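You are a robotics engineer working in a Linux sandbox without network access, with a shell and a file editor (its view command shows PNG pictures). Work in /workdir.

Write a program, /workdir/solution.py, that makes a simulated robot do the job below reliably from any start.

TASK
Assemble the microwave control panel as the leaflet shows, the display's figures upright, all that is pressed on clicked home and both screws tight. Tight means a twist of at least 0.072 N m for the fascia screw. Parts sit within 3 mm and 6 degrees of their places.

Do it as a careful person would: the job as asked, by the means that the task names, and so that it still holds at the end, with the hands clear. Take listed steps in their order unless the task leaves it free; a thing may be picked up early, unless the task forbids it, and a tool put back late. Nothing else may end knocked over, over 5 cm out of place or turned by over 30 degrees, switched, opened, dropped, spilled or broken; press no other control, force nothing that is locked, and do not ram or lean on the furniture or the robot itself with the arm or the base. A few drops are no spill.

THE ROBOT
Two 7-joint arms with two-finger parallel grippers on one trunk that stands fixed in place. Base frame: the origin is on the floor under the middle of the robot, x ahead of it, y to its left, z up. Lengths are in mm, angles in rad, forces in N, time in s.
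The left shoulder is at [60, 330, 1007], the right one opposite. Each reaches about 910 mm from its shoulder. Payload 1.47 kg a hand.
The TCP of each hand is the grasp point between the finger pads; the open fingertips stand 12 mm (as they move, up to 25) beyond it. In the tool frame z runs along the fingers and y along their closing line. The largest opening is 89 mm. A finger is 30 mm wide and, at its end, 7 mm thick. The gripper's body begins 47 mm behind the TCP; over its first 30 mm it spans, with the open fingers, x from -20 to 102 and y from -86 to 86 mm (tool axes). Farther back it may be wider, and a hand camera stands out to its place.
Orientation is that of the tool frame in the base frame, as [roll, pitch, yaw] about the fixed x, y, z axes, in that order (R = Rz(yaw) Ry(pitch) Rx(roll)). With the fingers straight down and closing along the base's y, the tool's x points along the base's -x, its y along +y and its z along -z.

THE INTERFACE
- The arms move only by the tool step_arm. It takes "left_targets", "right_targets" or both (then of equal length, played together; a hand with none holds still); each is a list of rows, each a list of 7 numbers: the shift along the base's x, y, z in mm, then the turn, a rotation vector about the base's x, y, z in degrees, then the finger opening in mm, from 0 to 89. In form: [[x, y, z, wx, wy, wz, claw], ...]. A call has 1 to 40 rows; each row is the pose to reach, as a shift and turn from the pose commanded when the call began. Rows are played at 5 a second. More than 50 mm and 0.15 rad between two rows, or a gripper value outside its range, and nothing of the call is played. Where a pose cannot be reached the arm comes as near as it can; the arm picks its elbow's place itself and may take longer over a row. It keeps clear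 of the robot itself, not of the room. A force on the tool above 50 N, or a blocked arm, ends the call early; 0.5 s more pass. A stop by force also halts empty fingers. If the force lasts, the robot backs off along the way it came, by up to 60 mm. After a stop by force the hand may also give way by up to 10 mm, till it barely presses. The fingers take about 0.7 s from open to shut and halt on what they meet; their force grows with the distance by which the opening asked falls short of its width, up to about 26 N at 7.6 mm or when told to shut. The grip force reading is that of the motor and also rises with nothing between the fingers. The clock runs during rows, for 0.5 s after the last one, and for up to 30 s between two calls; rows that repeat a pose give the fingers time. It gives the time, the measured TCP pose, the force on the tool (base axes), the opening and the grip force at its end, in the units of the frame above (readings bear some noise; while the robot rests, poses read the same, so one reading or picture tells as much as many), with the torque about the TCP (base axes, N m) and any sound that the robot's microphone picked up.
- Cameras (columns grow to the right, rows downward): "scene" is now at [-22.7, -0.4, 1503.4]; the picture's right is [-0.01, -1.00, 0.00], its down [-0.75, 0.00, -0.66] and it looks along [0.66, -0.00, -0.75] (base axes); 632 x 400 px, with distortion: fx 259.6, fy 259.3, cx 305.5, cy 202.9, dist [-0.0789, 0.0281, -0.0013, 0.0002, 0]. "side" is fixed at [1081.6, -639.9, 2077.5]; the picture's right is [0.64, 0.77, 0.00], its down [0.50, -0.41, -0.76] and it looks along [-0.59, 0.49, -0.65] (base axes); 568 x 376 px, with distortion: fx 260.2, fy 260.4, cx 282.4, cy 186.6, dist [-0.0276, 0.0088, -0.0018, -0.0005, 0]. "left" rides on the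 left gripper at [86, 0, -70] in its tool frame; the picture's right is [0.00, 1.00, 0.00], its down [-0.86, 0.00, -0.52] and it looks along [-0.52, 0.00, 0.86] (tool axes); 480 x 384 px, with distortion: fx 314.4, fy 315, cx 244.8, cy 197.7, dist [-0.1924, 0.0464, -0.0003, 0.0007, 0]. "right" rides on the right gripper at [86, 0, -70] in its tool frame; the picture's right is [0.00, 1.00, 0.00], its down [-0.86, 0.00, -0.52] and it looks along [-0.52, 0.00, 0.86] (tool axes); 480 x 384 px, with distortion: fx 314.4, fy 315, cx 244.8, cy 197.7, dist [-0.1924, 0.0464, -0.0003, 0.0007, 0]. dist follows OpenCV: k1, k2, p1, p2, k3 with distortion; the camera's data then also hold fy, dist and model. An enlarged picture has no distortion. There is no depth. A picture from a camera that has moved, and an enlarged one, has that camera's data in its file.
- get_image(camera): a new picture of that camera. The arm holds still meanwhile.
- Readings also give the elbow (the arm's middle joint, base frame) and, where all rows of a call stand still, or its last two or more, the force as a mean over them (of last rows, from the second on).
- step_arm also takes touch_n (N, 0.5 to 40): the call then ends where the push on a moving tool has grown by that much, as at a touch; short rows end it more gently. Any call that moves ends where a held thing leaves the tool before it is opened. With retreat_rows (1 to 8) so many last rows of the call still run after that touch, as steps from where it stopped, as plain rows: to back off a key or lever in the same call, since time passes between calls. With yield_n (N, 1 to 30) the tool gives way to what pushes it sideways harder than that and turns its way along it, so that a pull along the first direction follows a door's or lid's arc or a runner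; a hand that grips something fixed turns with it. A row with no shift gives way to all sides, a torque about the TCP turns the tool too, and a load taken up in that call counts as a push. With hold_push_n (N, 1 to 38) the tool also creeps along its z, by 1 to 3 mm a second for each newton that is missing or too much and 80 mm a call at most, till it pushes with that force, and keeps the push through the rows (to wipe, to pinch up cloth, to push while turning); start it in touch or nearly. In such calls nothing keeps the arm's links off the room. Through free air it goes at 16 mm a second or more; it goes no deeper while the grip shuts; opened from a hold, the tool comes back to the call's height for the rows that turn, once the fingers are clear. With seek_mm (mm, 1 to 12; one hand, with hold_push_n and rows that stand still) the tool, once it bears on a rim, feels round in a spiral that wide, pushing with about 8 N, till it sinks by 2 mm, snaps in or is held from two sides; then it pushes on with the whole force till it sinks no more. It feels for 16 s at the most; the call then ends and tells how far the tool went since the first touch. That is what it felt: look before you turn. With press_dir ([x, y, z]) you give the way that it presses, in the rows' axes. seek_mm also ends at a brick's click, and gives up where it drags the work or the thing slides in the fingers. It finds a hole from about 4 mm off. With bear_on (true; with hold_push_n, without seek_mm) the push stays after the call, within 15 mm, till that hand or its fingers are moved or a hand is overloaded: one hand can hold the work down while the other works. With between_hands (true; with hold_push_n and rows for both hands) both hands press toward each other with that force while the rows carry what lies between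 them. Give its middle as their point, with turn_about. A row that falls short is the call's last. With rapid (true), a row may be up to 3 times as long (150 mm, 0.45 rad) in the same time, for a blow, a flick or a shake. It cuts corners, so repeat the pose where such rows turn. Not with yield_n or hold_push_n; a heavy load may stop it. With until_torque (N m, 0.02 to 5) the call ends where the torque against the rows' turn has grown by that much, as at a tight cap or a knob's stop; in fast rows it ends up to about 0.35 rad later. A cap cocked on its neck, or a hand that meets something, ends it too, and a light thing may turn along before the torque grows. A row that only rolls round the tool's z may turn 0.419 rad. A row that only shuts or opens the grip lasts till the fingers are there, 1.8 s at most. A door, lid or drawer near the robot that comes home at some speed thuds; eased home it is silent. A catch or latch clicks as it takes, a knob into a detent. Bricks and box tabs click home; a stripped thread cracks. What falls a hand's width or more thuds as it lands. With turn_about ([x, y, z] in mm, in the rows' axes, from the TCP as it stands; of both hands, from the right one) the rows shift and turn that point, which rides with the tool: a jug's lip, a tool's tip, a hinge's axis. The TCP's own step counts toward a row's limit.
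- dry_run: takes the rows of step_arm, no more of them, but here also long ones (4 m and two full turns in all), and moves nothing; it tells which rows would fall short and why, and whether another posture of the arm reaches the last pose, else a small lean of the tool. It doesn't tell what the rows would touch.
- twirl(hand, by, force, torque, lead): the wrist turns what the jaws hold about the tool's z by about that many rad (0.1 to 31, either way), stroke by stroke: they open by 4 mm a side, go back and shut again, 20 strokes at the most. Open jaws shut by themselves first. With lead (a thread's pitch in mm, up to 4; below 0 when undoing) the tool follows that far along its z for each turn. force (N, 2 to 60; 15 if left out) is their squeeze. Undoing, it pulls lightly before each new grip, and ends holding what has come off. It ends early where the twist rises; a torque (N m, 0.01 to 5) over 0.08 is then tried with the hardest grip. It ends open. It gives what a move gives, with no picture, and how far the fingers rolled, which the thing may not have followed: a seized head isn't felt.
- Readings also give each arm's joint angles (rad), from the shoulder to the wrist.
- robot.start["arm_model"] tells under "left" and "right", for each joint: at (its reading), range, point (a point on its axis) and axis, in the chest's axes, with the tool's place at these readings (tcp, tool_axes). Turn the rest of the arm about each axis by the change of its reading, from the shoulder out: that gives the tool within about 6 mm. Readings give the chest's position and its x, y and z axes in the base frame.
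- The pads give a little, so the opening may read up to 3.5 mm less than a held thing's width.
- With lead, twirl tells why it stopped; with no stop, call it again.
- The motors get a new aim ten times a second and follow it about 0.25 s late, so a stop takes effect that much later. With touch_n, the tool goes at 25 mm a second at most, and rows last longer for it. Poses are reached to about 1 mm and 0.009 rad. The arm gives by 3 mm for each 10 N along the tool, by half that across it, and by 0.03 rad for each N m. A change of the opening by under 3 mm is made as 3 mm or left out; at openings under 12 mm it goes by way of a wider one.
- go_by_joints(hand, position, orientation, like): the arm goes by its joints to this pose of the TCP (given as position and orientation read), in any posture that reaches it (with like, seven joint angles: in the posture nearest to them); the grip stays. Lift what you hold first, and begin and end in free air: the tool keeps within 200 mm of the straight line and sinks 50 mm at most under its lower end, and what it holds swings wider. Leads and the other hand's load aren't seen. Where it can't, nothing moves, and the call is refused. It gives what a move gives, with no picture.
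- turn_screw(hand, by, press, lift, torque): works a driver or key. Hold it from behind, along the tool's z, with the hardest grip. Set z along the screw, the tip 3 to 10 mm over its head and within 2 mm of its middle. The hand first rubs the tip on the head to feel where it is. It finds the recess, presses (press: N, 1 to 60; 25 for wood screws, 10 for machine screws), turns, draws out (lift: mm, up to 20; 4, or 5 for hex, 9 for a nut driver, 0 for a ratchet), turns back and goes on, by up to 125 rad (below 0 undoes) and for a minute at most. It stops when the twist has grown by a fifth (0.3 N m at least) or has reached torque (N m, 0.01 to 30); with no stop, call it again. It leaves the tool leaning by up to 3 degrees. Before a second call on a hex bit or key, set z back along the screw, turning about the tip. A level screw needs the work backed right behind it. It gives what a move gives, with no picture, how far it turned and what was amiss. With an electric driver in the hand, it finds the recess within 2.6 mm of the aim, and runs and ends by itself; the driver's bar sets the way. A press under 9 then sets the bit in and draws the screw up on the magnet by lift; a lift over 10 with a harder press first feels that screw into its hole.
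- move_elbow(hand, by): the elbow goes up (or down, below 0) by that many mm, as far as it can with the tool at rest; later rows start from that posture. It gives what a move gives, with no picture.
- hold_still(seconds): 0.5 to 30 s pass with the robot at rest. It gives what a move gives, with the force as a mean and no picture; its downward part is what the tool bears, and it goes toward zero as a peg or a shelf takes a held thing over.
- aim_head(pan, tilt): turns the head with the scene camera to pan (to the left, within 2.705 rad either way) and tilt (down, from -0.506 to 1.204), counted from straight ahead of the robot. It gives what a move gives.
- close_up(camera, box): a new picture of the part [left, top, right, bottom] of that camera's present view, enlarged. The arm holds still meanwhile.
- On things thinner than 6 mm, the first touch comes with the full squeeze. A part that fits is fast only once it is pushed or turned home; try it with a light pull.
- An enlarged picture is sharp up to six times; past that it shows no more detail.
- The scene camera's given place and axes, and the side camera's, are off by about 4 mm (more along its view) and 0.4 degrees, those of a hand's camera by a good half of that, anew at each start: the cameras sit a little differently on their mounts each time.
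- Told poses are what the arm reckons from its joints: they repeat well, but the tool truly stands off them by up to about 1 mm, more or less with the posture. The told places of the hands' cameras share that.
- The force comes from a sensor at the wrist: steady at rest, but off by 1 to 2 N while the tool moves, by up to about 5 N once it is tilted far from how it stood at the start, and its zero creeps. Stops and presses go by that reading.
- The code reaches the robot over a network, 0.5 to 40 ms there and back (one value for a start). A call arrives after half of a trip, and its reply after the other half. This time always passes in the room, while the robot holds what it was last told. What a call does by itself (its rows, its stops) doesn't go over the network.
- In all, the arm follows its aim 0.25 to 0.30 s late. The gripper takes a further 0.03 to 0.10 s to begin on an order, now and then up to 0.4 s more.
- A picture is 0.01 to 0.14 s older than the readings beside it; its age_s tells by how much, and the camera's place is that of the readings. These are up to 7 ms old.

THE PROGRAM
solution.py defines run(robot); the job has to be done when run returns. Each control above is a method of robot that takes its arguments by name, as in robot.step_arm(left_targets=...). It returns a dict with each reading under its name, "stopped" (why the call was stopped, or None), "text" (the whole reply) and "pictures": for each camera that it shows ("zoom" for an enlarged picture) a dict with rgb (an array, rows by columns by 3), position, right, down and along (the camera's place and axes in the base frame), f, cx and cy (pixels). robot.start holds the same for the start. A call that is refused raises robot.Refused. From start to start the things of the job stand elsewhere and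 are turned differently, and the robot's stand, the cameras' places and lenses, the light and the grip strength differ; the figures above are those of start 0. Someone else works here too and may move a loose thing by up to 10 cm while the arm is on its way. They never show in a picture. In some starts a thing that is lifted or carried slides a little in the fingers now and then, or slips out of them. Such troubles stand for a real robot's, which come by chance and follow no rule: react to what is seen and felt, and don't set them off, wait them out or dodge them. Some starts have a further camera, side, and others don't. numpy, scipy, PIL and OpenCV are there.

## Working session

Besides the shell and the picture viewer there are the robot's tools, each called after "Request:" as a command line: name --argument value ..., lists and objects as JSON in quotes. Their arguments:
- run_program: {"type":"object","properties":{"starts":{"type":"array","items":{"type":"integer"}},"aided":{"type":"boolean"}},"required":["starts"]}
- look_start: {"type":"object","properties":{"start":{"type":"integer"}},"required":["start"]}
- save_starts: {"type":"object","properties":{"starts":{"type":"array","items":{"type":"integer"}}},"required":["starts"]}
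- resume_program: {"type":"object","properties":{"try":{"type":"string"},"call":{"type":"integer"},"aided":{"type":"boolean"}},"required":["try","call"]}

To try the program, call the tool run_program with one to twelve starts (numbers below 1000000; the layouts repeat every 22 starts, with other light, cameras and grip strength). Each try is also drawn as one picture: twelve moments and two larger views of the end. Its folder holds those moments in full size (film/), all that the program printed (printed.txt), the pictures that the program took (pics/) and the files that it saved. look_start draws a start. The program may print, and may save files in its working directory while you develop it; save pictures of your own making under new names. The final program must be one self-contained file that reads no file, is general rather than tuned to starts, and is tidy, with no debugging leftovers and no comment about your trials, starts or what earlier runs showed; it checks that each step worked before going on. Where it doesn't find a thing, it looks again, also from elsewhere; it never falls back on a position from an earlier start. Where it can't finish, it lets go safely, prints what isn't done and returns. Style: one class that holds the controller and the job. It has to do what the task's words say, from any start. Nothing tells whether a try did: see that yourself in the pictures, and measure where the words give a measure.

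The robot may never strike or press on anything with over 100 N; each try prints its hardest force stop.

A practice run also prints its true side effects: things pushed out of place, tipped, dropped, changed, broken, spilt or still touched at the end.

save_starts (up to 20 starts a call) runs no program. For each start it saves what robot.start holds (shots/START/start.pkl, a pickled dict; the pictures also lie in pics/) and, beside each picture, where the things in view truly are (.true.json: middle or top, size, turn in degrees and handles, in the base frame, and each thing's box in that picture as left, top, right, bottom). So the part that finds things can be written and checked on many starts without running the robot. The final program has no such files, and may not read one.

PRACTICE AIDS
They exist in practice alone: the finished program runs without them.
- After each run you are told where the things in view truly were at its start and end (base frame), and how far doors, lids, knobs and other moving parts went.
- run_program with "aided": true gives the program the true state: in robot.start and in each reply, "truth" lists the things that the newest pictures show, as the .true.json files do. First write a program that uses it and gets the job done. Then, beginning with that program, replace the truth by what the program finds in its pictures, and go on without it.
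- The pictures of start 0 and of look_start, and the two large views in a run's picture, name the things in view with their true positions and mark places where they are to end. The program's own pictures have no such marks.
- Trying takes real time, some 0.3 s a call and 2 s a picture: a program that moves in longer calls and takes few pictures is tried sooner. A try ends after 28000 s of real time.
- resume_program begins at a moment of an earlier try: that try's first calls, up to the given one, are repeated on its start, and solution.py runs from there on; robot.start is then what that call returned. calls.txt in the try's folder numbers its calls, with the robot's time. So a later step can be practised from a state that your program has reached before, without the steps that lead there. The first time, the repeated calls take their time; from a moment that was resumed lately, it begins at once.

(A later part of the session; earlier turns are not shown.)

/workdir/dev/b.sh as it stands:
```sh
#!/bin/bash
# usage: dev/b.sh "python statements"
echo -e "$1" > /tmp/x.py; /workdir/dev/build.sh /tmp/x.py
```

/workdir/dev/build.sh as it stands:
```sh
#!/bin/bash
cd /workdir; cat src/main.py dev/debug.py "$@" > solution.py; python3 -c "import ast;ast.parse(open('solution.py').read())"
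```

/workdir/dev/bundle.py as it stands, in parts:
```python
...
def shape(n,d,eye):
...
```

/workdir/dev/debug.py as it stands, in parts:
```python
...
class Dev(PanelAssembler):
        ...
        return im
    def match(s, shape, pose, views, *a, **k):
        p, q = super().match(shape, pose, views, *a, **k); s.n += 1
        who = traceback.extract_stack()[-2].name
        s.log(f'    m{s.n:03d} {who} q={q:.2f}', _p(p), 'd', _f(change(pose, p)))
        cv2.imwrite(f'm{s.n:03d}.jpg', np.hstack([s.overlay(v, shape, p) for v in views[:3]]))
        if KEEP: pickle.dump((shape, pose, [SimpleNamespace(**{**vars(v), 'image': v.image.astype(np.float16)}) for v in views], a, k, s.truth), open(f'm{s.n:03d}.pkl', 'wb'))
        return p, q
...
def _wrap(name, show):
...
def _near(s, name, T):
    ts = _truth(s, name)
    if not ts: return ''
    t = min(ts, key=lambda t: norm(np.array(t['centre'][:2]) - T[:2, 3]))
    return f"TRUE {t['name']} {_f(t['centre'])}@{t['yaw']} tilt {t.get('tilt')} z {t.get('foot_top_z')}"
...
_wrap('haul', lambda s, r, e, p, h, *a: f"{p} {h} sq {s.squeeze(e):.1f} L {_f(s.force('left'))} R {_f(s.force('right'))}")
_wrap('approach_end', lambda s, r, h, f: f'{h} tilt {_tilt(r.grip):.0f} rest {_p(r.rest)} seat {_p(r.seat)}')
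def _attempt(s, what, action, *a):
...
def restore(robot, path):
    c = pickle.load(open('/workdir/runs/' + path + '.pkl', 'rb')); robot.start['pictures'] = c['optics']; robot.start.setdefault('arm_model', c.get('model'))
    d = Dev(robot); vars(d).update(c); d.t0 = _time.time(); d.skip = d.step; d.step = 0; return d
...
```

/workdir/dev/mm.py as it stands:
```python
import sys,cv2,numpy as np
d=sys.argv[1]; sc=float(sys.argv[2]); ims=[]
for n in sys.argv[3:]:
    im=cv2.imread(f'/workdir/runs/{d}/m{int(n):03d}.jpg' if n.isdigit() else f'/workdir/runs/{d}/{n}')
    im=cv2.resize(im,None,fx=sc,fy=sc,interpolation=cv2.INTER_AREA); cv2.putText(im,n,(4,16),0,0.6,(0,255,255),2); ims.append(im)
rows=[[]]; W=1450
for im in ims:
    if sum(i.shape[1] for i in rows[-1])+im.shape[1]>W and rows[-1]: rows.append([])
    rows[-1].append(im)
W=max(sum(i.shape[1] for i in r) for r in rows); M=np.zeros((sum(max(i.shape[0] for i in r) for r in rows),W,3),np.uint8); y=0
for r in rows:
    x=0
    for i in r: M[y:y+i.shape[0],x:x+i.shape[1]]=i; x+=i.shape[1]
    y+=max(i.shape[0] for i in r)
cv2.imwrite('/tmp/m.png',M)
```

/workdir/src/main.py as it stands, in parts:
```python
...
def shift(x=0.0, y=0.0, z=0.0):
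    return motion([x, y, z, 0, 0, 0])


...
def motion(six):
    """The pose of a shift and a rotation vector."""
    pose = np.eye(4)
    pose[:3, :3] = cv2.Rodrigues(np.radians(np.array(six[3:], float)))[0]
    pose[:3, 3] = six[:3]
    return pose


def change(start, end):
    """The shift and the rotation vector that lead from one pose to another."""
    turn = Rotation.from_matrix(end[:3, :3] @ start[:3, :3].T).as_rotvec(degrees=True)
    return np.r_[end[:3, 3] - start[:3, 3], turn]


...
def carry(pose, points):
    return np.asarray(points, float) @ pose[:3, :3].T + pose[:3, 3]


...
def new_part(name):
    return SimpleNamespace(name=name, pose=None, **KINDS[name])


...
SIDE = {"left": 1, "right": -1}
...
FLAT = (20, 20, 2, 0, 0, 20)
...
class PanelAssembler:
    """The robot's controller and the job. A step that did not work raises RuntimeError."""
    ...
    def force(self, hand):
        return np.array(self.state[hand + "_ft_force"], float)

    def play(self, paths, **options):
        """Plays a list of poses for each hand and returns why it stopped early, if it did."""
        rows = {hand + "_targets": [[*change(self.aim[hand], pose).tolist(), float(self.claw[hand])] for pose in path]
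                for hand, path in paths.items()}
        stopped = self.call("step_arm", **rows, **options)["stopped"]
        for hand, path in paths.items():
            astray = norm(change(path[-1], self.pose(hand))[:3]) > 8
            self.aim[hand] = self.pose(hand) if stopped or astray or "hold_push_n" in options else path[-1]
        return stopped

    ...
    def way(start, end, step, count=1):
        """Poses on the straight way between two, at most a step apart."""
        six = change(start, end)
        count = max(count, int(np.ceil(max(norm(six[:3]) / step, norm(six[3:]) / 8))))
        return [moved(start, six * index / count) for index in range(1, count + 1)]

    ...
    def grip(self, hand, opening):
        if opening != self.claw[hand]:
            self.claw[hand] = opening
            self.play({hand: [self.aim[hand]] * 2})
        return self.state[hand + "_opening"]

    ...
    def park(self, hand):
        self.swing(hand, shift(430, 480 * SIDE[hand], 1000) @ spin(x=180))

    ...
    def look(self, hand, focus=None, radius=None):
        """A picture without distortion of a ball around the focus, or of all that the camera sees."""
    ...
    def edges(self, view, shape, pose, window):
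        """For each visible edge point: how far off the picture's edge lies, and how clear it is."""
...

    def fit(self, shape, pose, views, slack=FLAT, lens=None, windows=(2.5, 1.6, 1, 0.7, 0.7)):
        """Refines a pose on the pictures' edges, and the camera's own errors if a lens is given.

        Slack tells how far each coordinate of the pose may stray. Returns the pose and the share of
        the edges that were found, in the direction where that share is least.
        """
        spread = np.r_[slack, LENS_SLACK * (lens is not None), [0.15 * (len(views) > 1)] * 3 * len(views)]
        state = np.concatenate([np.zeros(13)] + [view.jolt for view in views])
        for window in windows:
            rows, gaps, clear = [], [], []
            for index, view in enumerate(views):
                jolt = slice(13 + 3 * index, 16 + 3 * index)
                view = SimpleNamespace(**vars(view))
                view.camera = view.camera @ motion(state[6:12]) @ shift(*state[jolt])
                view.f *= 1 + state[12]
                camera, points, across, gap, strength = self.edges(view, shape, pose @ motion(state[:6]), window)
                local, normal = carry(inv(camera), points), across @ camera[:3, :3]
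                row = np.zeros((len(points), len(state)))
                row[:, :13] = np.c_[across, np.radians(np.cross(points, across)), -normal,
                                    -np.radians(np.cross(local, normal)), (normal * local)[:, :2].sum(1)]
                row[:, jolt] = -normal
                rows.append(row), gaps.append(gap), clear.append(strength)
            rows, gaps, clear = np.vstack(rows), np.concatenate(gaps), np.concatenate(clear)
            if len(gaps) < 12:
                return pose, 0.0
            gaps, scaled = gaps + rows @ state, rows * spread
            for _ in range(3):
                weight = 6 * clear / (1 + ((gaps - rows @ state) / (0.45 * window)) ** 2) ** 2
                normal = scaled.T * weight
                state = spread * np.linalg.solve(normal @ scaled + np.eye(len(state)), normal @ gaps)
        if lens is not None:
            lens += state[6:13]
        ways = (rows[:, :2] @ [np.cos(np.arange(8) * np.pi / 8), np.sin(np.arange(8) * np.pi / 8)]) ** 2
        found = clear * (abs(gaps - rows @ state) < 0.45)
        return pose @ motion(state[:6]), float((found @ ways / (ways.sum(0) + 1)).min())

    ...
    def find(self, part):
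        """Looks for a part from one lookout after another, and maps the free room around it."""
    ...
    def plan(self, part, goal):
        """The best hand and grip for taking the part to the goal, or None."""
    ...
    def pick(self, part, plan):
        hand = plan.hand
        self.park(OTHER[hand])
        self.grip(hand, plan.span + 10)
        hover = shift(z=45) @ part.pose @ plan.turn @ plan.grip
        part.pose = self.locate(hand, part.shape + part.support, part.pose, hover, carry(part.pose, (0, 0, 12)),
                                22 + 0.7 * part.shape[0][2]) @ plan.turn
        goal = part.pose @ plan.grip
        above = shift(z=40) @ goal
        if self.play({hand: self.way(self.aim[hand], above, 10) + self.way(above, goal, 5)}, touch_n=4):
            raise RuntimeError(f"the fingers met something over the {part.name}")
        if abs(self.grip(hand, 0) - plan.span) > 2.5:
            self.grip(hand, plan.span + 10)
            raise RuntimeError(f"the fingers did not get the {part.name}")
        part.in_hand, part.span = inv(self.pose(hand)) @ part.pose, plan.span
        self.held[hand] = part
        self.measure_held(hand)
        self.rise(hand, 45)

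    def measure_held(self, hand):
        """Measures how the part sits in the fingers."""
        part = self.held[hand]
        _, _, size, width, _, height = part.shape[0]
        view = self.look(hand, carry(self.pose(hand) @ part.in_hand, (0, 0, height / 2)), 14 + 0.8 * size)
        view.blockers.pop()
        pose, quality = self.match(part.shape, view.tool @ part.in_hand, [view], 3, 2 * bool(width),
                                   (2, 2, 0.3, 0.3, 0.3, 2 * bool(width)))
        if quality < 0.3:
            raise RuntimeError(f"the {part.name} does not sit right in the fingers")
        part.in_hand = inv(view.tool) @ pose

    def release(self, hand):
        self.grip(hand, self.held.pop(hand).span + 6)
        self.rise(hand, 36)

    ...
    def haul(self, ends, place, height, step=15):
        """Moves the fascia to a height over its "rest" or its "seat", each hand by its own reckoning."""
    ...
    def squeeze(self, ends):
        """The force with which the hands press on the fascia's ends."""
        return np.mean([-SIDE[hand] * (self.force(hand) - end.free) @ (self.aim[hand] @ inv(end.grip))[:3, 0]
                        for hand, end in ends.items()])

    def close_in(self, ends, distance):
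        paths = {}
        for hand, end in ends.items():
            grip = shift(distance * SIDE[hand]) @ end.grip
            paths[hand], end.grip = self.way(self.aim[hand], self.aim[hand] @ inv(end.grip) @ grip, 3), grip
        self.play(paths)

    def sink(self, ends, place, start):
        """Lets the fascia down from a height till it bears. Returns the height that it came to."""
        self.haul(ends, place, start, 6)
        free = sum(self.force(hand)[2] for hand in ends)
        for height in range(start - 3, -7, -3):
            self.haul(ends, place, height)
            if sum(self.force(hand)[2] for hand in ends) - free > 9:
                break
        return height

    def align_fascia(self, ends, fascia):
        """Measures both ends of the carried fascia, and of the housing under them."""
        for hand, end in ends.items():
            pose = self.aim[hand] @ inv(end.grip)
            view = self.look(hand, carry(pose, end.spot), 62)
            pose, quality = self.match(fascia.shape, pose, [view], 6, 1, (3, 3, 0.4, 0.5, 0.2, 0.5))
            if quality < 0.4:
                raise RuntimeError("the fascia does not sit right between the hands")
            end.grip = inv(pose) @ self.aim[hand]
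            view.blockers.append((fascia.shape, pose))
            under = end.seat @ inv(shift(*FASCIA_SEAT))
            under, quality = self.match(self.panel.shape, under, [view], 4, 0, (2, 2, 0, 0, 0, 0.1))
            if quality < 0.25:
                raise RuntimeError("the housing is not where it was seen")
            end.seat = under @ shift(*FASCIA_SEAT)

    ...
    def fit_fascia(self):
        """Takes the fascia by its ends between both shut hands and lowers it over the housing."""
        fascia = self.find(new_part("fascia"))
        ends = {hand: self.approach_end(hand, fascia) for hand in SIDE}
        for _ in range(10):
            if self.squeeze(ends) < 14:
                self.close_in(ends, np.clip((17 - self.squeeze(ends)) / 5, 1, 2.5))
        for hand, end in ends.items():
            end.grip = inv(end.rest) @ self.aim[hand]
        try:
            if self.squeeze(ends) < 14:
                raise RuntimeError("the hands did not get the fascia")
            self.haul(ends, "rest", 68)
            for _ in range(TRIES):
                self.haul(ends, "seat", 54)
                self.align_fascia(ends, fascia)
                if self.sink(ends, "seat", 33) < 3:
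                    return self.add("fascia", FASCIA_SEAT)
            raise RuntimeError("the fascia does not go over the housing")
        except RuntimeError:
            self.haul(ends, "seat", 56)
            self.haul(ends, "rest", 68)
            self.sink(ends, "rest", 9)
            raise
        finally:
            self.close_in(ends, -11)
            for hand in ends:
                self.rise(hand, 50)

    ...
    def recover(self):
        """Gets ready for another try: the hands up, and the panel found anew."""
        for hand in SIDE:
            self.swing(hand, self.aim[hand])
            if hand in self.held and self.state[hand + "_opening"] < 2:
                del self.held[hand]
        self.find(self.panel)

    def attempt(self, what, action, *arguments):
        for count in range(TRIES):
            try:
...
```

View /tmp/m.png

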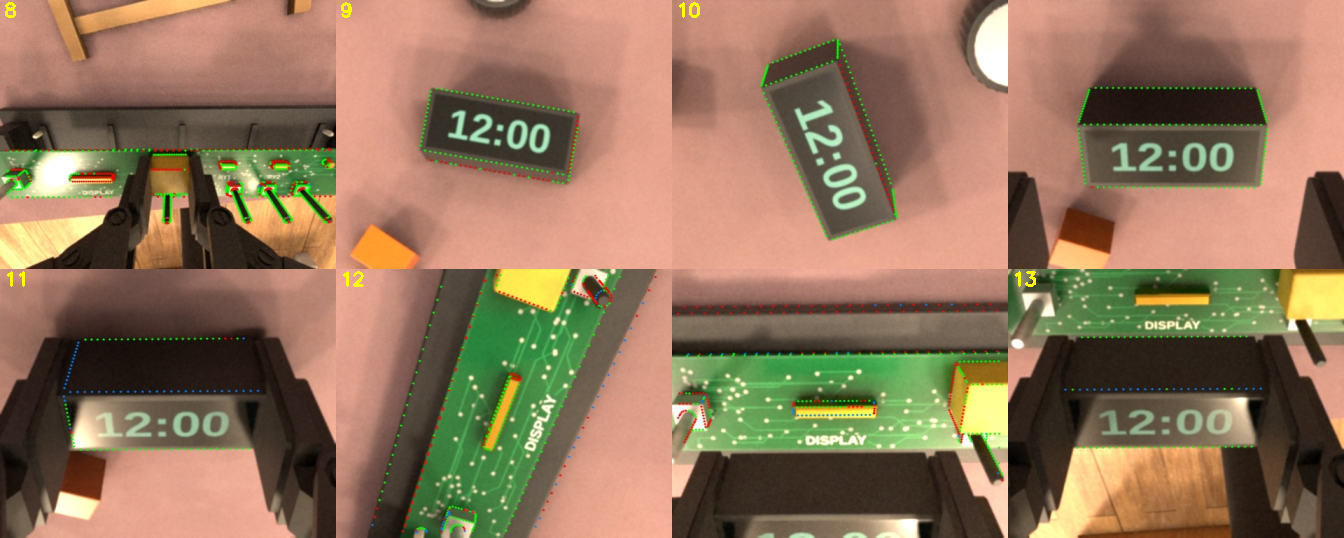

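```bash
cd /workdir && python3 - <<'EOF'
s = open('src/main.py').read()
s = s.replace('''    def fit(self, shape, pose, views, slack=FLAT, lens=None, windows=(2.5, 1.6, 1, 0.7, 0.7)):
        """Refines a pose on the pictures' edges, and the camera's own errors if a lens is given.

        Slack tells how far each coordinate of the pose may stray. Returns the pose and the share of
        the edges that were found, in the direction where that share is least.
        """''', '''    def fit(self, shape, pose, views, slack=FLAT, lens=None, pivot=np.eye(4)):
        """Refines a pose on the pictures' edges, and the camera's own errors if a lens is given.

        Slack tells how far the pose may stray along and about the pivot's axes. Returns the pose and
        the share of the edges that were found, in the free direction where that share is least.
        """''')
s = s.replace('        for window in windows:\n', '        for window in (2.5, 1.6, 1, 0.7, 0.7):\n')
s = s.replace('''                camera, points, across, gap, strength = self.edges(view, shape, pose @ motion(state[:6]), window)
                local, normal = carry(inv(camera), points), across @ camera[:3, :3]
''', '''                trial = pose @ pivot @ motion(state[:6]) @ inv(pivot)
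                camera, points, across, gap, strength = self.edges(view, shape, trial, window)
                local, normal = carry(inv(camera), points), across @ camera[:3, :3]
                points, across = carry(inv(pivot), points), across @ pivot[:3, :3]
''')
s = s.replace('''        ways = (rows[:, :2] @ [np.cos(np.arange(8) * np.pi / 8), np.sin(np.arange(8) * np.pi / 8)]) ** 2
''', '''        angles = np.arange(8 if slack[1] >= slack[0] else 1) * np.pi / 8
        ways = (rows[:, :2] @ [np.cos(angles), np.sin(angles)]) ** 2
''')
s = s.replace("        return pose @ motion(state[:6]), float(", "        return pose @ pivot @ motion(state[:6]) @ inv(pivot), float(")
a = s.index('    def measure_held(self'); b = s.index('    def release(self')
s = s[:a] + '''    def measure_held(self, hand):
        """Measures how the part sits in the fingers, which leave it free only along their pads."""
        part = self.held[hand]
        _, _, size, _, _, height = part.shape[0]
        view = self.look(hand, carry(self.pose(hand) @ part.in_hand, (0, 0, height / 2)), 14 + 0.8 * size)
        view.blockers.pop()
        pose, quality = self.fit(part.shape, view.tool @ part.in_hand, [view], (2, 0.3, 0.5, 0.3, 2, 0.5),
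                                 pivot=inv(part.in_hand) @ shift(z=18))
        if quality < 0.3:
            raise RuntimeError(f"the {part.name} does not sit right in the fingers")
        part.in_hand = inv(view.tool) @ pose

''' + s[b:]
s = s.replace('''        part.in_hand, part.span = inv(self.pose(hand)) @ part.pose, plan.span
''', '''        part.in_hand, part.span = inv(self.pose(hand)) @ part.pose, plan.span
        part.in_hand[1, 3] = inv(plan.grip)[1, 3]
''')
open('src/main.py', 'w').write(s)

d = open('dev/debug.py').read()
d = d.replace('''    def match(s, shape, pose, views, *a, **k):
        p, q = super().match(shape, pose, views, *a, **k); s.n += 1
        who = traceback.extract_stack()[-2].name
''', '''    def fit(s, shape, pose, views, *a, **k):
        if traceback.extract_stack()[-2].name == 'match': return super().fit(shape, pose, views, *a, **k)
        return s.match(shape, pose, views, *a, fn=PanelAssembler.fit, **k)
    def match(s, shape, pose, views, *a, fn=PanelAssembler.match, **k):
        p, q = fn(s, shape, pose, views, *a, **k); s.n += 1
        who = traceback.extract_stack()[-2 - (fn is PanelAssembler.fit)].name
''')
open('dev/debug.py', 'w').write(d)
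EOF
dev/b.sh "STOP=11; RESUME='033_start2/cp58'"
```

```text
(no output)
```

Request:
resume_program --try "033_start2" --call 58 --aided true

```text
start 2: the program crashed; ended at 546 s after 353 calls; force stops 0; side effects: none; picture: runs/034_start2/film.png
truly, at the start (base frame, mm): panel housing middle [600.0, 32.0, 759.0], turned -97.0 degrees; panel circuit board middle [718.0, 21.0, 768.0], turned -87.0 degrees; panel fascia middle [824.0, -54.0, 755.0], turned -93.0 degrees; display module middle [612.0, 343.0, 751.0], turned -100.0 degrees; plug-in relay middle [732.0, 205.0, 748.0], turned -79.0 degrees; plug-in relay middle [568.0, 387.0, 748.0], turned -124.0 degrees; buzzer middle [678.0, 403.0, 747.0], turned -108.0 degrees; blue panel button middle [549.0, -196.0, 746.0], turned -95.0 degrees; yellow panel button middle [611.0, -200.0, 746.0], turned -116.0 degrees; white panel button middle [664.0, -299.0, 746.0], turned -104.0 degrees; red panel button middle [653.0, -212.0, 746.0], turned -93.0 degrees; green panel button middle [592.0, -274.0, 746.0], turned -109.0 degrees; panel knob middle [676.0, 345.0, 748.0], turned -118.0 degrees; panel knob middle [744.0, 299.0, 748.0], turned -100.0 degrees; fascia screw middle [704.0, -194.0, 757.0], turned -75.0 degrees; fascia screw middle [713.0, -229.0, 757.0], turned -75.0 degrees
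truly, at the end (base frame, mm): panel housing middle [600.0, 33.0, 759.0], turned -97.0 degrees; panel circuit board middle [599.0, 33.0, 774.0], turned -97.0 degrees; panel fascia middle [840.0, -17.0, 755.0], turned -93.0 degrees; display module middle [608.0, 102.0, 770.0], turned -97.0 degrees; plug-in relay middle [602.0, -36.0, 767.0], turned -97.0 degrees; plug-in relay middle [606.0, 2.0, 767.0], turned -97.0 degrees; buzzer middle [598.0, -71.0, 765.0], turned -100.0 degrees; blue panel button middle [549.0, -196.0, 746.0], turned -95.0 degrees; yellow panel button middle [611.0, -200.0, 746.0], turned -116.0 degrees; white panel button middle [664.0, -299.0, 746.0], turned -104.0 degrees; red panel button middle [653.0, -212.0, 746.0], turned -93.0 degrees; green panel button middle [592.0, -274.0, 746.0], turned -109.0 degrees; panel knob middle [676.0, 345.0, 748.0], turned -118.0 degrees; panel knob middle [744.0, 299.0, 748.0], turned -100.0 degrees; fascia screw middle [703.0, -194.0, 757.0], turned -71.0 degrees; fascia screw middle [713.0, -229.0, 757.0], turned -75.0 degrees
Could not fit the fascia: the hands did not get the fascia.
Could not fit the fascia: the hands did not get the fascia.
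Could not fit the fascia: the hands did not get the fascia.
Could not fit the fascia: the hands did not get the fascia.
Traceback (most recent call last):
  File "solution.py", line 1038, in run
    try: (restore(robot, RESUME) if RESUME else Dev(robot)).run()
         ~~~~~~~~~~~~~~~~~~~~~~~~~~~~~~~~~~~~~~~~~~~~~~~~~~~~~~^^
  File "solution.py", line 950, in run
    self.attempt(*step)
    ~~~~~~~~~~~~^^^^^^^
  File "solution.py", line 1031, in _attempt
    s.log('STEP', s.step, what); r = PanelAssembler.attempt(s, what, action, *a); s.checkpoint(f'real {_time.time() - s.t0:.0f}'); return r
                                     ~~~~~~~~~~~~~~~~~~~~~~^^^^^^^^^^^^^^^^^^^^^
  File "solution.py", line 946, in attempt
    raise RuntimeError(what)
RuntimeError: fit the fascia
```

```bash
cd /workdir && cut -c1-170 runs/034_start2/log.txt | grep -v "genexpr" | head -130
```

```text
  58   79.8 STEP 3 set the display on
  63   84.9     m009 find q=0.70 [613.8 342.9 740.0]@-99.9 d [-0.2 -1.1 0.0 0.0 0.0 0.1]
  63   84.9   is_upright 1.1872828
  63   84.9   find display [613.8 342.9 740.0]@-99.9 TRUE display module [612.0 343.0 751.0]@-100.0 tilt 0 z [740.0, 763.0]
  63   84.9   plan left tilt 0 grip [-0.0 0.0 24.8]@90.0 twist -11/15
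  68   91.5     m010 locate q=0.98 [613.1 342.6 741.9]@-100.0 d [-0.7 -0.4 1.9 0.0 0.0 -0.1]
  70   95.6   grip 55.9 27.7
  71   95.6     m011 measure_held q=0.96 [613.2 342.9 741.8]@-100.0 d [0.0 -0.0 -0.1 -0.1 -0.6 -0.1]
  71   95.6   measure_held [613.2 342.9 741.8]@-100.0 tilt 0.6 TRUE display module [612.0 343.0 752.0]@-100.0 tilt 0 z [740.0, 763.0]
  77  102.1     m012 locate q=0.67 [599.4 32.4 741.3]@-97.2 d [-0.8 0.9 -0.4 0.0 0.0 0.1]
  78  102.1     m013 measure_held q=0.97 [608.8 100.4 805.4]@-97.3 d [-0.0 -0.0 -0.0 -0.0 -0.1 -0.0]
  78  102.1   measure_held [608.8 100.4 805.4]@-97.3 tilt 0.2 TRUE display module [609.0 102.0 815.0]@-97.0 tilt 1 z [803.0, 827.0]
  80  106.7   lower err [0.4 -0.2 6.7 -0.0 -0.2 -0.3] F [0.1 -0.7 0.7]
  81  109.3       HEARD snap
  82  111.9   push 15 err [0.3 -0.3 1.0 -0.1 -0.2 -0.2] F [2.3 -0.8 0.3]
  84  114.2 CHECKPOINT real 37
  84  114.2 STEP 4 click the display home
  84  114.2 CHECKPOINT real 37
  84  114.2 STEP 5 set the buzzer on
  89  118.8     m014 find q=0.96 [679.3 401.7 740.0]@-90.0 d [-0.7 -0.3 0.0 0.0 0.0 0.0]
  89  118.8   find buzzer [679.3 401.7 740.0]@-90.0 TRUE buzzer [678.0 403.0 747.0]@-108.0 tilt 0 z [740.0, 754.0]
  89  118.8   plan left tilt 0 grip [-2.1 7.7 27.8]@105.0 twist -7/44
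  94  127.0     m015 locate q=0.97 [678.2 401.6 742.1]@-90.0 d [-1.1 -0.0 2.1 0.0 0.0 0.0]
  96  131.0   grip 14.0 28.3
  97  131.0     m016 measure_held q=0.90 [678.1 401.9 742.0]@-105.0 d [-0.1 -0.0 -0.0 -0.0 -0.3 0.0]
  97  131.0   measure_held [678.1 401.9 742.0]@-105.0 tilt 0.3 TRUE buzzer [678.0 403.0 747.0]@-108.0 tilt 0 z [740.0, 754.0]
 103  137.6     m017 locate q=0.73 [600.0 32.1 742.9]@-97.1 d [0.6 -0.2 1.6 0.0 0.0 0.2]
 104  137.6     m018 measure_held q=0.94 [598.5 -71.4 805.0]@-97.3 d [0.0 0.0 -0.1 0.0 -0.2 -0.0]
 104  137.6   measure_held [598.5 -71.4 805.0]@-97.3 tilt 0.2 TRUE buzzer [599.0 -70.0 810.0]@-100.0 tilt 0 z [803.0, 817.0]
 106  142.9   lower err [-0.2 -0.1 1.0 -0.1 -0.2 0.2] F [-0.1 -0.5 0.6]
 108  148.1   push 15 err [-0.8 0.6 1.2 -0.5 -0.5 -0.0] F [-0.6 -0.7 2.5]
 110  150.4 CHECKPOINT real 76
 110  150.4 STEP 6 click the buzzer home
 111  151.7   grip 0.0 22.9
 116  157.2     m019 locate q=0.66 [600.7 31.9 743.9]@-97.1 d [0.7 -0.2 1.0 0.0 0.0 -0.1]
 118  161.7   lower err [0.2 0.1 0.2 -0.1 0.2 -0.2] F [-0.2 0.1 0.9]
 119  164.2       HEARD snap
 120  166.8   push 34 err [-2.5 1.5 -1.1 0.9 0.9 -0.2] F [0.9 -1.1 2.8]
 121  167.8 CHECKPOINT real 91
 121  167.8 STEP 7 set the relay on
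 126  172.8     m020 find q=0.96 [568.5 386.4 740.0]@-123.6 d [0.5 0.4 0.0 0.0 0.0 16.4]
 126  172.8   find relay [568.5 386.4 740.0]@-123.6 TRUE plug-in relay [568.0 387.0 748.0]@-124.0 tilt 0 z [740.0, 757.0]
 126  172.8   plan left tilt 0 grip [-0.0 0.0 28.0]@90.0 twist -40/24
 131  179.2     m021 locate q=0.98 [568.3 386.2 742.0]@-123.9 d [-0.2 -0.2 2.0 0.0 0.0 -0.3]
 133  182.8   grip 20.0 27.9
 134  182.8     m022 measure_held q=0.95 [568.4 386.1 742.0]@-123.9 d [0.1 -0.1 0.0 -0.8 -1.3 0.1]
 134  182.8   measure_held [568.4 386.1 742.0]@-123.9 tilt 1.5 TRUE plug-in relay [567.0 387.0 749.0]@-124.0 tilt 0 z [740.0, 757.0]
 140  189.3     m023 locate q=0.75 [600.2 33.0 742.7]@-97.2 d [-0.4 1.1 -1.2 0.0 0.0 -0.1]
 141  189.3     m024 measure_held q=0.95 [607.7 0.1 807.2]@-97.2 d [0.1 -0.0 -0.0 0.0 -0.0 0.1]
 141  189.3   measure_held [607.7 0.1 807.2]@-97.2 tilt 0.2 TRUE plug-in relay [608.0 1.0 814.0]@-97.0 tilt 2 z [806.0, 823.0]
 143  194.7   lower err [0.5 -0.1 1.7 -0.1 -0.1 0.0] F [-0.2 -0.2 0.8]
 145  199.8   push 15 err [-0.4 -0.3 1.5 -0.1 -0.2 0.0] F [0.7 -1.1 2.5]
 147  202.2 CHECKPOINT real 123
 147  202.2 STEP 8 click the relay home
 148  203.5   grip 0.0 21.1
 153  209.0     m025 locate q=0.72 [599.8 32.9 743.1]@-97.3 d [-0.5 -0.1 0.4 0.0 0.0 -0.1]
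 155  213.5   lower err [0.8 -0.5 1.1 0.0 0.2 -0.0] F [-0.3 -0.5 0.5]
 156  216.1       HEARD snap
 157  218.6   push 34 err [-3.0 1.3 -0.2 0.3 -0.9 -0.0] F [1.3 -1.2 2.7]
 158  219.6 CHECKPOINT real 139
 158  219.6 STEP 9 set the relay on
 163  224.6     m026 find q=0.97 [732.7 202.7 740.0]@-79.8 d [0.7 -1.3 0.0 0.0 0.0 0.2]
 163  224.6   find relay [732.7 202.7 740.0]@-79.8 TRUE plug-in relay [732.0 205.0 748.0]@-79.0 tilt 0 z [740.0, 757.0]
 163  224.6   plan left tilt 0 grip [-0.0 0.0 28.0]@90.0 twist 21/27
 168  232.0     m027 locate q=0.98 [732.3 204.2 742.1]@-79.7 d [-0.4 1.5 2.1 0.0 0.0 0.2]
 170  235.6   grip 20.0 28.2
 171  235.6     m028 measure_held q=0.95 [732.7 204.4 742.3]@-79.7 d [0.4 0.1 0.2 0.4 -2.0 0.0]
 171  235.6   measure_held [732.7 204.4 742.3]@-79.7 tilt 2.0 TRUE plug-in relay [732.0 205.0 749.0]@-79.0 tilt 0 z [740.0, 757.0]
 177  242.4     m029 locate q=0.78 [600.5 32.2 743.8]@-97.2 d [0.7 -0.7 0.7 0.0 0.0 0.1]
 178  242.4     m030 measure_held q=0.95 [602.3 -36.8 806.8]@-97.5 d [-0.1 0.0 0.0 0.1 0.4 -0.0]
 178  242.4   measure_held [602.3 -36.8 806.8]@-97.5 tilt 0.3 TRUE plug-in relay [602.0 -35.0 813.0]@-97.0 tilt 2 z [804.0, 822.0]
 180  248.0   lower err [0.3 -0.2 0.4 0.0 -0.1 0.2] F [-0.2 -0.4 0.6]
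 182  253.1   push 15 err [-0.7 0.3 0.3 -0.2 -0.3 -0.0] F [2.0 -0.9 2.0]
 184  255.4 CHECKPOINT real 178
 184  255.4 STEP 10 click the relay home
 185  257.0   grip 0.0 21.1
 190  262.6     m031 locate q=0.77 [600.3 32.3 743.7]@-97.2 d [-0.2 0.1 -0.1 0.0 0.0 0.0]
 192  267.6   lower err [0.9 -0.5 0.7 -0.0 0.1 -0.0] F [-0.2 -0.2 1.2]
 193  270.1       HEARD snap
 194  272.7   push 34 err [-2.1 1.1 -0.7 0.2 -0.6 0.1] F [0.3 -0.2 3.3]
 195  273.6 CHECKPOINT real 194
 195  273.6 STEP 11 fit the fascia
 202  278.1   find fascia [824.0 -54.8 740.0]@-93.3 TRUE panel fascia [824.0 -54.0 755.0]@-93.0 tilt 0 z [740.0, 769.0]
 203  283.4   grip 0.0 20.8
 207  287.9     m034 locate q=0.81 [599.2 32.9 742.4]@-97.5 d [-1.1 0.6 -1.3 0.0 0.0 -0.3]
 212  293.8     m035 locate q=0.91 [823.9 -55.0 742.3]@-93.3 d [-0.1 -0.3 2.3 0.0 0.0 -0.1]
 213  296.6   approach_end left tilt 29 rest [823.9 -55.0 742.3]@-93.3 seat [599.2 32.9 754.4]@-97.5
 214  298.1   grip 0.0 22.6
 218  302.4     m036 locate q=0.76 [600.1 33.1 742.5]@-96.8 d [0.8 0.2 0.1 0.0 0.0 0.7]
 223  308.4     m037 locate q=0.77 [824.8 -53.2 741.4]@-92.9 d [0.8 1.5 1.4 0.0 0.0 0.4]
 224  311.2   approach_end right tilt 23 rest [824.8 -53.2 741.4]@-92.9 seat [600.1 33.1 754.5]@-96.8
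 225  312.0   close_in 2.5 -> -0.0
 226  312.8   close_in 2.5 -> 0.1
 227  313.5   close_in 2.5 -> 1.8
 228  314.3   close_in 2.5 -> 4.9
 229  315.0   close_in 2.4 -> 7.0
 230  315.8   close_in 2.0 -> 8.8
 231  316.6   close_in 1.6 -> 10.7
 232  317.3   close_in 1.3 -> 11.6
 233  318.1   close_in 1.1 -> 12.7
 234  318.8   close_in 1.0 -> 13.5
 235  322.8   haul seat 56 sq 15.2 L [0.5 14.9 -0.3] R [-1.8 -15.4 -0.2]
 236  326.8   haul rest 68 sq 13.2 L [-1.0 13.2 -0.1] R [-0.5 -13.2 0.0]
 237  329.3   haul rest 9 sq 13.8 L [-0.5 13.7 0.2] R [-0.2 -13.9 0.2]
 238  330.1   haul rest 6 sq 13.8 L [-0.5 13.7 -0.5] R [-0.8 -13.9 0.2]
 239  330.9   haul rest 3 sq 13.3 L [-0.5 13.2 -0.2] R [-0.4 -13.3 0.2]
 240  331.6   haul rest 0 sq 13.9 L [-1.5 13.8 1.8] R [-1.0 -14.0 1.6]
 241  332.4   haul rest -3 sq 13.8 L [-3.3 14.3 4.3] R [-2.2 -13.3 3.2]
 242  333.1   haul rest -6 sq 14.7 L [-4.7 14.6 6.7] R [-4.5 -14.8 7.5]
 243  334.5   close_in -11.0 -> 3.6
 254  346.0   find housing [599.9 31.7 740.0]@-97.3 TRUE panel housing [600.0 33.0 759.0]@-97.0 tilt 0 z [740.0, 779.0]
 258  346.0   find fascia [828.5 -44.4 740.0]@-93.5 TRUE panel fascia [829.0 -43.0 755.0]@-93.0 tilt 0 z [740.0, 769.0]
 259  353.0   grip 0.0 23.3
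 263  357.6     m042 locate q=0.82 [598.9 32.5 742.6]@-97.6 d [-1.0 0.9 2.6 0.0 0.0 -0.2]
 268  363.5     m043 locate q=0.93 [828.3 -43.8 742.2]@-93.6 d [-0.2 0.7 2.2 0.0 0.0 -0.1]
 269  366.3   approach_end left tilt 31 rest [828.3 -43.8 742.2]@-93.6 seat [598.9 32.5 754.6]@-97.6
 269  366.3   grip 0.0 22.9
 273  370.4     m044 locate q=0.76 [600.1 33.2 742.4]@-96.8 d [1.2 0.7 -0.2 0.0 0.0 0.8]
 278  376.5     m045 locate q=0.78 [829.4 -42.1 741.5]@-93.3 d [0.9 2.3 1.5 0.0 0.0 0.3]
 279  379.2   approach_end right tilt 23 rest [829.4 -42.1 741.5]@-93.3 seat [600.1 33.2 754.4]@-96.8
 280  380.0   close_in 2.5 -> 0.2
 281  380.8   close_in 2.5 -> 0.3
 282  381.5   close_in 2.5 -> 1.9
 283  382.3   close_in 2.5 -> 5.2
 284  383.0   close_in 2.4 -> 7.1
 285  383.8   close_in 2.0 -> 8.9
 286  384.6   close_in 1.6 -> 10.3
 287  385.3   close_in 1.3 -> 11.8
 288  386.1   close_in 1.0 -> 12.4
 289  386.8   close_in 1.0 -> 13.8
```

```bash
cd /workdir && python3 - <<'EOF'
s = open('src/main.py').read()
s = s.replace("            astray = norm(change(path[-1], self.pose(hand))[:3]) > 8\n", "            astray = len(paths) == 1 and norm(change(path[-1], self.pose(hand))[:3]) > 8\n")
a = s.index('    def sink(self'); b = s.index('    def align_fascia(')
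s = s[:a] + '''    def sink(self, ends, place, start):
        """Lets the fascia down from a height till it bears. Returns the height of its higher end."""
        self.haul(ends, place, start, 6)
        free, level = sum(self.force(hand)[2] for hand in ends), {hand: self.pose(hand)[2, 3] for hand in ends}
        for height in range(start - 4, -10, -4):
            self.haul(ends, place, height)
            if sum(self.force(hand)[2] for hand in ends) - free > 10:
                break
        return start + max(self.pose(hand)[2, 3] - level[hand] for hand in ends)

''' + s[b:]
s = s.replace('''        for _ in range(10):
            if self.squeeze(ends) < 14:
                self.close_in(ends, np.clip((17 - self.squeeze(ends)) / 5, 1, 2.5))
''', '''        closed = 0
        while self.squeeze(ends) < 14 and closed < 36:
            self.close_in(ends, 3)
            closed += 3
''')
s = s.replace("self.close_in(ends, -11)", "self.close_in(ends, -closed)")
s = s.replace('self.sink(ends, "seat", 33) < 3', 'self.sink(ends, "seat", 32) < 3').replace('self.sink(ends, "rest", 9)', 'self.sink(ends, "rest", 8)')
open('src/main.py', 'w').write(s)
d = open('dev/debug.py').read()
d = d.replace("_wrap('approach_end'", "_wrap('sink', lambda s, r, *a: r)\n_wrap('approach_end'")
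open('dev/debug.py', 'w').write(d)
EOF
dev/b.sh "STOP=15; RESUME='034_start2/cp195'"
```

```text
(no output)
```

Request:
resume_program --try "034_start2" --call 195 --aided true

```text
start 2: the program crashed; ended at 469 s after 169 calls; force stops 0; side effects: cp screw0 is still touched; picture: runs/035_start2/film.png
truly, at the start (base frame, mm): panel housing middle [600.0, 32.0, 759.0], turned -97.0 degrees; panel circuit board middle [718.0, 21.0, 768.0], turned -87.0 degrees; panel fascia middle [824.0, -54.0, 755.0], turned -93.0 degrees; display module middle [612.0, 343.0, 751.0], turned -100.0 degrees; plug-in relay middle [732.0, 205.0, 748.0], turned -79.0 degrees; plug-in relay middle [568.0, 387.0, 748.0], turned -124.0 degrees; buzzer middle [678.0, 403.0, 747.0], turned -108.0 degrees; blue panel button middle [549.0, -196.0, 746.0], turned -95.0 degrees; yellow panel button middle [611.0, -200.0, 746.0], turned -116.0 degrees; white panel button middle [664.0, -299.0, 746.0], turned -104.0 degrees; red panel button middle [653.0, -212.0, 746.0], turned -93.0 degrees; green panel button middle [592.0, -274.0, 746.0], turned -109.0 degrees; panel knob middle [676.0, 345.0, 748.0], turned -118.0 degrees; panel knob middle [744.0, 299.0, 748.0], turned -100.0 degrees; fascia screw middle [704.0, -194.0, 757.0], turned -75.0 degrees; fascia screw middle [713.0, -229.0, 757.0], turned -75.0 degrees
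truly, at the end (base frame, mm): panel housing middle [600.0, 33.0, 759.0], turned -97.0 degrees; panel circuit board middle [599.0, 33.0, 774.0], turned -97.0 degrees; panel fascia middle [599.0, 32.0, 767.0], turned -97.0 degrees; display module middle [608.0, 102.0, 770.0], turned -97.0 degrees; plug-in relay middle [602.0, -36.0, 767.0], turned -97.0 degrees; blue panel button middle [549.0, -196.0, 746.0], turned -95.0 degrees; yellow panel button middle [611.0, -200.0, 746.0], turned -116.0 degrees; red panel button middle [653.0, -212.0, 746.0], turned -93.0 degrees; green panel button middle [592.0, -274.0, 746.0], turned -109.0 degrees; panel knob middle [676.0, 345.0, 748.0], turned -118.0 degrees; panel knob middle [744.0, 299.0, 748.0], turned -100.0 degrees; fascia screw middle [425.0, -480.0, 973.0], turned -90.0 degrees; purple screwdriver middle [626.0, -387.0, 755.0], turned 22.0 degrees; board rest middle [718.0, 21.0, 745.0], turned -87.0 degrees
Could not fit the fascia: give rows for one hand, or as many for the one as for the other.
Could not fit the fascia: give rows for one hand, or as many for the one as for the other.
Could not set the left screw in: the screw does not go into its seat.
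Could not set the left screw in: it found no way there; nothing moved.
Could not set the left screw in: it found no way there; nothing moved.
Could not set the left screw in: it found no way there; nothing moved.
Traceback (most recent call last):
  File "solution.py", line 1040, in run
    try: (restore(robot, RESUME) if RESUME else Dev(robot)).run()
         ~~~~~~~~~~~~~~~~~~~~~~~~~~~~~~~~~~~~~~~~~~~~~~~~~~~~~~^^
  File "solution.py", line 951, in run
    self.attempt(*step)
    ~~~~~~~~~~~~^^^^^^^
  File "solution.py", line 1033, in _attempt
    s.log('STEP', s.step, what); r = PanelAssembler.attempt(s, what, action, *a); s.checkpoint(f'real {_time.time() - s.t0:.0f}'); return r
                                     ~~~~~~~~~~~~~~~~~~~~~~^^^^^^^^^^^^^^^^^^^^^
  File "solution.py", line 947, in attempt
    raise RuntimeError(what)
RuntimeError: set the left screw in
```

```bash
cd /workdir && cut -c1-170 runs/035_start2/log.txt | grep -v "genexpr" | awk '/close_in 3/ && !(++n%3==0){next} {print}' | awk '$1>285' | head -100; cat runs/035_start2/printed.txt | head -5
```

```text
 286  381.4   approach_end left tilt 29 rest [823.7 -54.6 742.2]@-93.4 seat [599.1 32.4 754.1]@-97.6
 286  381.4   grip 0.0 23.1
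 290  385.6     m052 locate q=0.76 [599.5 33.3 742.3]@-96.8 d [0.4 0.8 0.1 0.0 0.0 0.8]
 295  391.5     m053 locate q=0.75 [824.5 -52.9 741.6]@-92.9 d [0.7 1.6 1.6 0.0 0.0 0.4]
 296  394.2   approach_end right tilt 23 rest [824.5 -52.9 741.6]@-92.9 seat [599.5 33.3 754.3]@-96.8
 297  395.2   close_in 3.0 -> 0.1
 300  398.2   close_in 3.0 -> 6.4
 303  401.2   close_in 3.0 -> 14.8
 304  402.8   haul rest 68 sq 14.8 L [-0.5 14.8 -0.4] R [-0.8 -14.5 -0.3]
 305  406.8   haul seat 54 sq 16.7 L [0.9 16.3 -0.2] R [-1.6 -16.7 -0.2]
 306  406.8     m054 align_fascia q=0.97 [601.9 33.4 808.1]@-97.2 d [2.8 0.9 -0.1 0.3 0.5 0.4]
 306  406.8     m055 align_fascia q=0.58 [600.0 31.8 742.1]@-97.4 d [0.9 -0.6 0.0 0.0 0.0 0.2]
 307  406.8     m056 align_fascia q=0.90 [603.0 34.2 807.7]@-96.8 d [3.5 0.9 -0.5 0.5 -0.2 0.0]
 307  406.8     m057 align_fascia q=0.57 [600.8 33.0 742.3]@-96.9 d [1.3 -0.3 0.0 0.0 0.0 -0.1]
 308  408.6   haul seat 32 sq 17.0 L [0.2 16.7 0.1] R [-1.8 -17.0 -0.2]
 309  409.3   haul seat 28 sq 17.2 L [0.3 16.8 0.0] R [-1.7 -17.2 0.1]
 310  410.1   haul seat 24 sq 17.1 L [0.7 16.6 0.2] R [-1.9 -17.1 0.0]
 311  410.8   haul seat 20 sq 16.7 L [0.3 15.7 -0.5] R [-1.9 -17.4 0.7]
 312  411.6   haul seat 16 sq 16.8 L [0.5 16.2 -0.6] R [-1.4 -17.1 0.0]
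 313  412.4   haul seat 12 sq 16.7 L [0.4 16.3 0.0] R [-1.8 -16.8 0.0]
 314  413.1   haul seat 8 sq 16.4 L [0.6 15.8 -0.1] R [-1.9 -16.6 0.2]
 315  413.9   haul seat 4 sq 16.8 L [-0.4 16.2 0.1] R [-1.7 -17.2 0.3]
 316  414.6   haul seat 0 sq 16.5 L [-0.8 16.3 1.5] R [-1.6 -16.5 0.7]
 317  415.4   haul seat -4 sq 17.3 L [-2.7 17.0 6.2] R [-3.9 -17.3 6.2]
 317  415.4   sink 0.20000000000004547
 318  417.4   close_in -21.0 -> -0.3
 320  420.1 CHECKPOINT real 135
 320  420.1 STEP 12 set the left screw in
 327  427.0     m058 find q=0.97 [710.5 -210.3 740.0]@-75.1 d [0.5 -0.3 0.0 0.0 0.0 -5.1]
 327  427.0   find block [710.5 -210.3 740.0]@-75.1 TRUE fascia screw block [708.0 -211.0 748.0]@-75.0 tilt 0 z [740.0, 756.0]
 327  427.0     m059 find_screw q=0.57 [706.4 -193.1 748.0]@-75.1 d [0.6 -0.1 0.0 0.0 0.0 0.0]
 327  427.0     m060 find_screw q=0.50 [715.6 -227.2 748.0]@-75.1 d [0.5 0.5 0.0 0.0 0.0 0.0]
 327  427.0   plan right tilt 16 grip [2.0 -2.0 38.1]@135.0 twist 3/-5
 332  434.9     m061 locate q=0.89 [704.8 -193.3 747.0]@-75.2 d [-1.1 -0.3 -1.0 0.0 0.0 -0.0]
 334  438.7   grip 9.2 28.2
 335  438.7     m062 measure_held q=0.56 [704.3 -192.8 747.0]@-120.1 d [-0.4 -0.2 0.0 -0.1 0.5 0.0]
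 335  438.7   measure_held [704.3 -192.8 747.0]@-120.1 tilt 0.5 TRUE fascia screw [704.0 -194.0 757.0]@-75.0 tilt 2 z [748.0, 766.0]
 341  446.4     m063 locate q=0.68 [600.3 33.2 741.3]@-97.0 d [0.7 -0.1 -1.0 0.0 0.0 -0.3]
 342  446.4     m064 measure_held q=0.80 [618.5 188.4 805.3]@-96.6 d [-0.3 -0.7 -0.2 0.3 -0.6 0.1]
 342  446.4   measure_held [618.5 188.4 805.3]@-96.6 tilt 0.6 TRUE fascia screw [618.0 188.0 817.0]@-52.0 tilt 2 z [807.0, 826.0]
 344  450.5   lower err [0.6 -0.7 6.4 0.2 -0.1 -0.0] F [0.2 0.1 1.0]
 345  453.0   push 4 err [0.1 -0.4 4.3 0.4 -0.4 -0.0] F [0.5 0.6 4.3]
 353  461.9   find housing [600.0 31.6 740.0]@-97.4 TRUE panel housing [600.0 33.0 759.0]@-97.0 tilt 0 z [740.0, 779.0]
 358  461.9   find housing [600.0 31.6 740.0]@-97.4 TRUE panel housing [600.0 33.0 759.0]@-97.0 tilt 0 z [740.0, 779.0]
 363  461.9   find housing [599.8 31.3 740.0]@-97.4 TRUE panel housing [600.0 33.0 759.0]@-97.0 tilt 0 z [740.0, 779.0]
Could not fit the fascia: give rows for one hand, or as many for the one as for the other.
Could not fit the fascia: give rows for one hand, or as many for the one as for the other.
Could not set the left screw in: the screw does not go into its seat.
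Could not set the left screw in: it found no way there; nothing moved.
Could not set the left screw in: it found no way there; nothing moved.
```

```bash
cd /workdir && python3 - <<'EOF'
s = open('src/main.py').read()
s = s.replace("paths[hand], end.grip = self.way(self.aim[hand], self.aim[hand] @ inv(end.grip) @ grip, 3), grip", "paths[hand], end.grip = self.way(self.aim[hand], self.aim[hand] @ inv(end.grip) @ grip, 50, 3), grip")
s = s.replace('''        fascia = self.find(new_part("fascia"))
''', '''        fascia = self.find(new_part("fascia"))
        self.park("right")
''')
s = s.replace('''                del self.held[hand]
        self.find(self.panel)
''', '''                del self.held[hand]
        self.find(self.panel)
        for hand in SIDE:
            self.park(hand)
''')
open('src/main.py', 'w').write(s)
EOF
cat > /tmp/e.py <<'EOF'
def run(robot):
    d = restore(robot, '035_start2/cp320'); h = 'right'; d.aim[h] = d.pose(h); d.claw[h] = 0; d.goal = d.pose(h)
    def shot(n):
        v = d.look(h, carry(d.pose(h), (0, 0, 30)), 14); cv2.imwrite(n + '.png', np.clip(v.image[:, :, ::-1] * 1.4, 0, 255)); print(n, _near(d, 'screw', d.pose(h)), d.pose(h)[:3, 3], d.force(h))
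    shot('a')
    d.play({h: [d.aim[h]] * 10}, hold_push_n=4, yield_n=1, press_dir=[0, 0, -1]); shot('b')
    d.play({h: [d.aim[h]] * 10}, hold_push_n=8, yield_n=1, press_dir=[0, 0, -1]); shot('c')
    d.play({h: [d.aim[h]] * 10}, hold_push_n=2, yield_n=1, press_dir=[0, 0, -1])
    d.grip(h, 15); shot('d')
    print([t for t in d.truth if 'fascia' in t['name']])
EOF
dev/build.sh /tmp/e.py
```

```text
(no output)
```

Request:
resume_program --try "035_start2" --call 345 --aided true

```text
start 2: the program ran to its end; ended at 466 s after 8 calls; force stops 0; side effects: cp screw0 on the floor; picture: runs/036_start2/film.png
truly, at the start (base frame, mm): panel housing middle [600.0, 32.0, 759.0], turned -97.0 degrees; panel circuit board middle [718.0, 21.0, 768.0], turned -87.0 degrees; panel fascia middle [824.0, -54.0, 755.0], turned -93.0 degrees; display module middle [612.0, 343.0, 751.0], turned -100.0 degrees; plug-in relay middle [732.0, 205.0, 748.0], turned -79.0 degrees; plug-in relay middle [568.0, 387.0, 748.0], turned -124.0 degrees; buzzer middle [678.0, 403.0, 747.0], turned -108.0 degrees; blue panel button middle [549.0, -196.0, 746.0], turned -95.0 degrees; yellow panel button middle [611.0, -200.0, 746.0], turned -116.0 degrees; white panel button middle [664.0, -299.0, 746.0], turned -104.0 degrees; red panel button middle [653.0, -212.0, 746.0], turned -93.0 degrees; green panel button middle [592.0, -274.0, 746.0], turned -109.0 degrees; panel knob middle [676.0, 345.0, 748.0], turned -118.0 degrees; panel knob middle [744.0, 299.0, 748.0], turned -100.0 degrees; fascia screw middle [704.0, -194.0, 757.0], turned -75.0 degrees; fascia screw middle [713.0, -229.0, 757.0], turned -75.0 degrees
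truly, at the end (base frame, mm): panel housing middle [600.0, 33.0, 759.0], turned -97.0 degrees; panel circuit board middle [599.0, 33.0, 774.0], turned -97.0 degrees; panel fascia middle [599.0, 32.0, 767.0], turned -97.0 degrees; display module middle [608.0, 102.0, 770.0], turned -97.0 degrees; plug-in relay middle [602.0, -36.0, 767.0], turned -97.0 degrees; plug-in relay middle [606.0, 2.0, 767.0], turned -97.0 degrees; buzzer middle [598.0, -71.0, 765.0], turned -100.0 degrees; blue panel button middle [549.0, -196.0, 746.0], turned -95.0 degrees; yellow panel button middle [611.0, -200.0, 746.0], turned -116.0 degrees; red panel button middle [653.0, -212.0, 746.0], turned -93.0 degrees; green panel button middle [592.0, -274.0, 746.0], turned -109.0 degrees; panel knob middle [676.0, 345.0, 748.0], turned -118.0 degrees; panel knob middle [744.0, 299.0, 748.0], turned -100.0 degrees; purple screwdriver middle [626.0, -387.0, 755.0], turned 22.0 degrees; fascia screw block middle [708.0, -211.0, 748.0], turned -75.0 degrees
[ WARN:0@120.665] global loadsave.cpp:1063 imwrite_ Unsupported depth image for selected encoder is fallbacked to CV_8U.
a TRUE fascia screw [424.0 -480.0 972.0]@-90.0 tilt 15 z [962.0, 982.0] [ 429.4 -479.7  999.7] [0.1 0.4 0.3]
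b TRUE fascia screw [424.0 -480.0 957.0]@-90.0 tilt 15 z [947.0, 967.0] [ 429.7 -479.4  984.3] [0.  0.  0.5]
c TRUE fascia screw [423.0 -480.0 925.0]@-90.0 tilt 15 z [915.0, 935.0] [ 429.6 -479.7  952.1] [0.  0.1 0.5]
d TRUE purple screwdriver [626.0 -387.0 755.0]@22.0 tilt 0 z [740.0, 771.0] [ 430.2 -479.9  946.2] [ 0.1 -0.1  0.5]
[{'name': 'panel fascia', 'centre': [599.0, 32.0, 767.0], 'size': [340.0, 56.0, 30.0], 'yaw': -97.0, 'tilt': 0, 'foot_top_z': [752.0, 782.0]}, {'name': 'fascia screw block', 'centre': [708.0, -211.0, 748.0], 'size': [70.0, 32.0, 16.0], 'yaw': -75.0, 'tilt': 0, 'foot_top_z': [740.0, 756.0]}]
```

```bash
cd /workdir && python3 dev/mm.py 036_start2 0.7 a.png b.png c.png d.png ../035_start2/m063.jpg ../035_start2/m064.jpg
```

```text
(no output)
```

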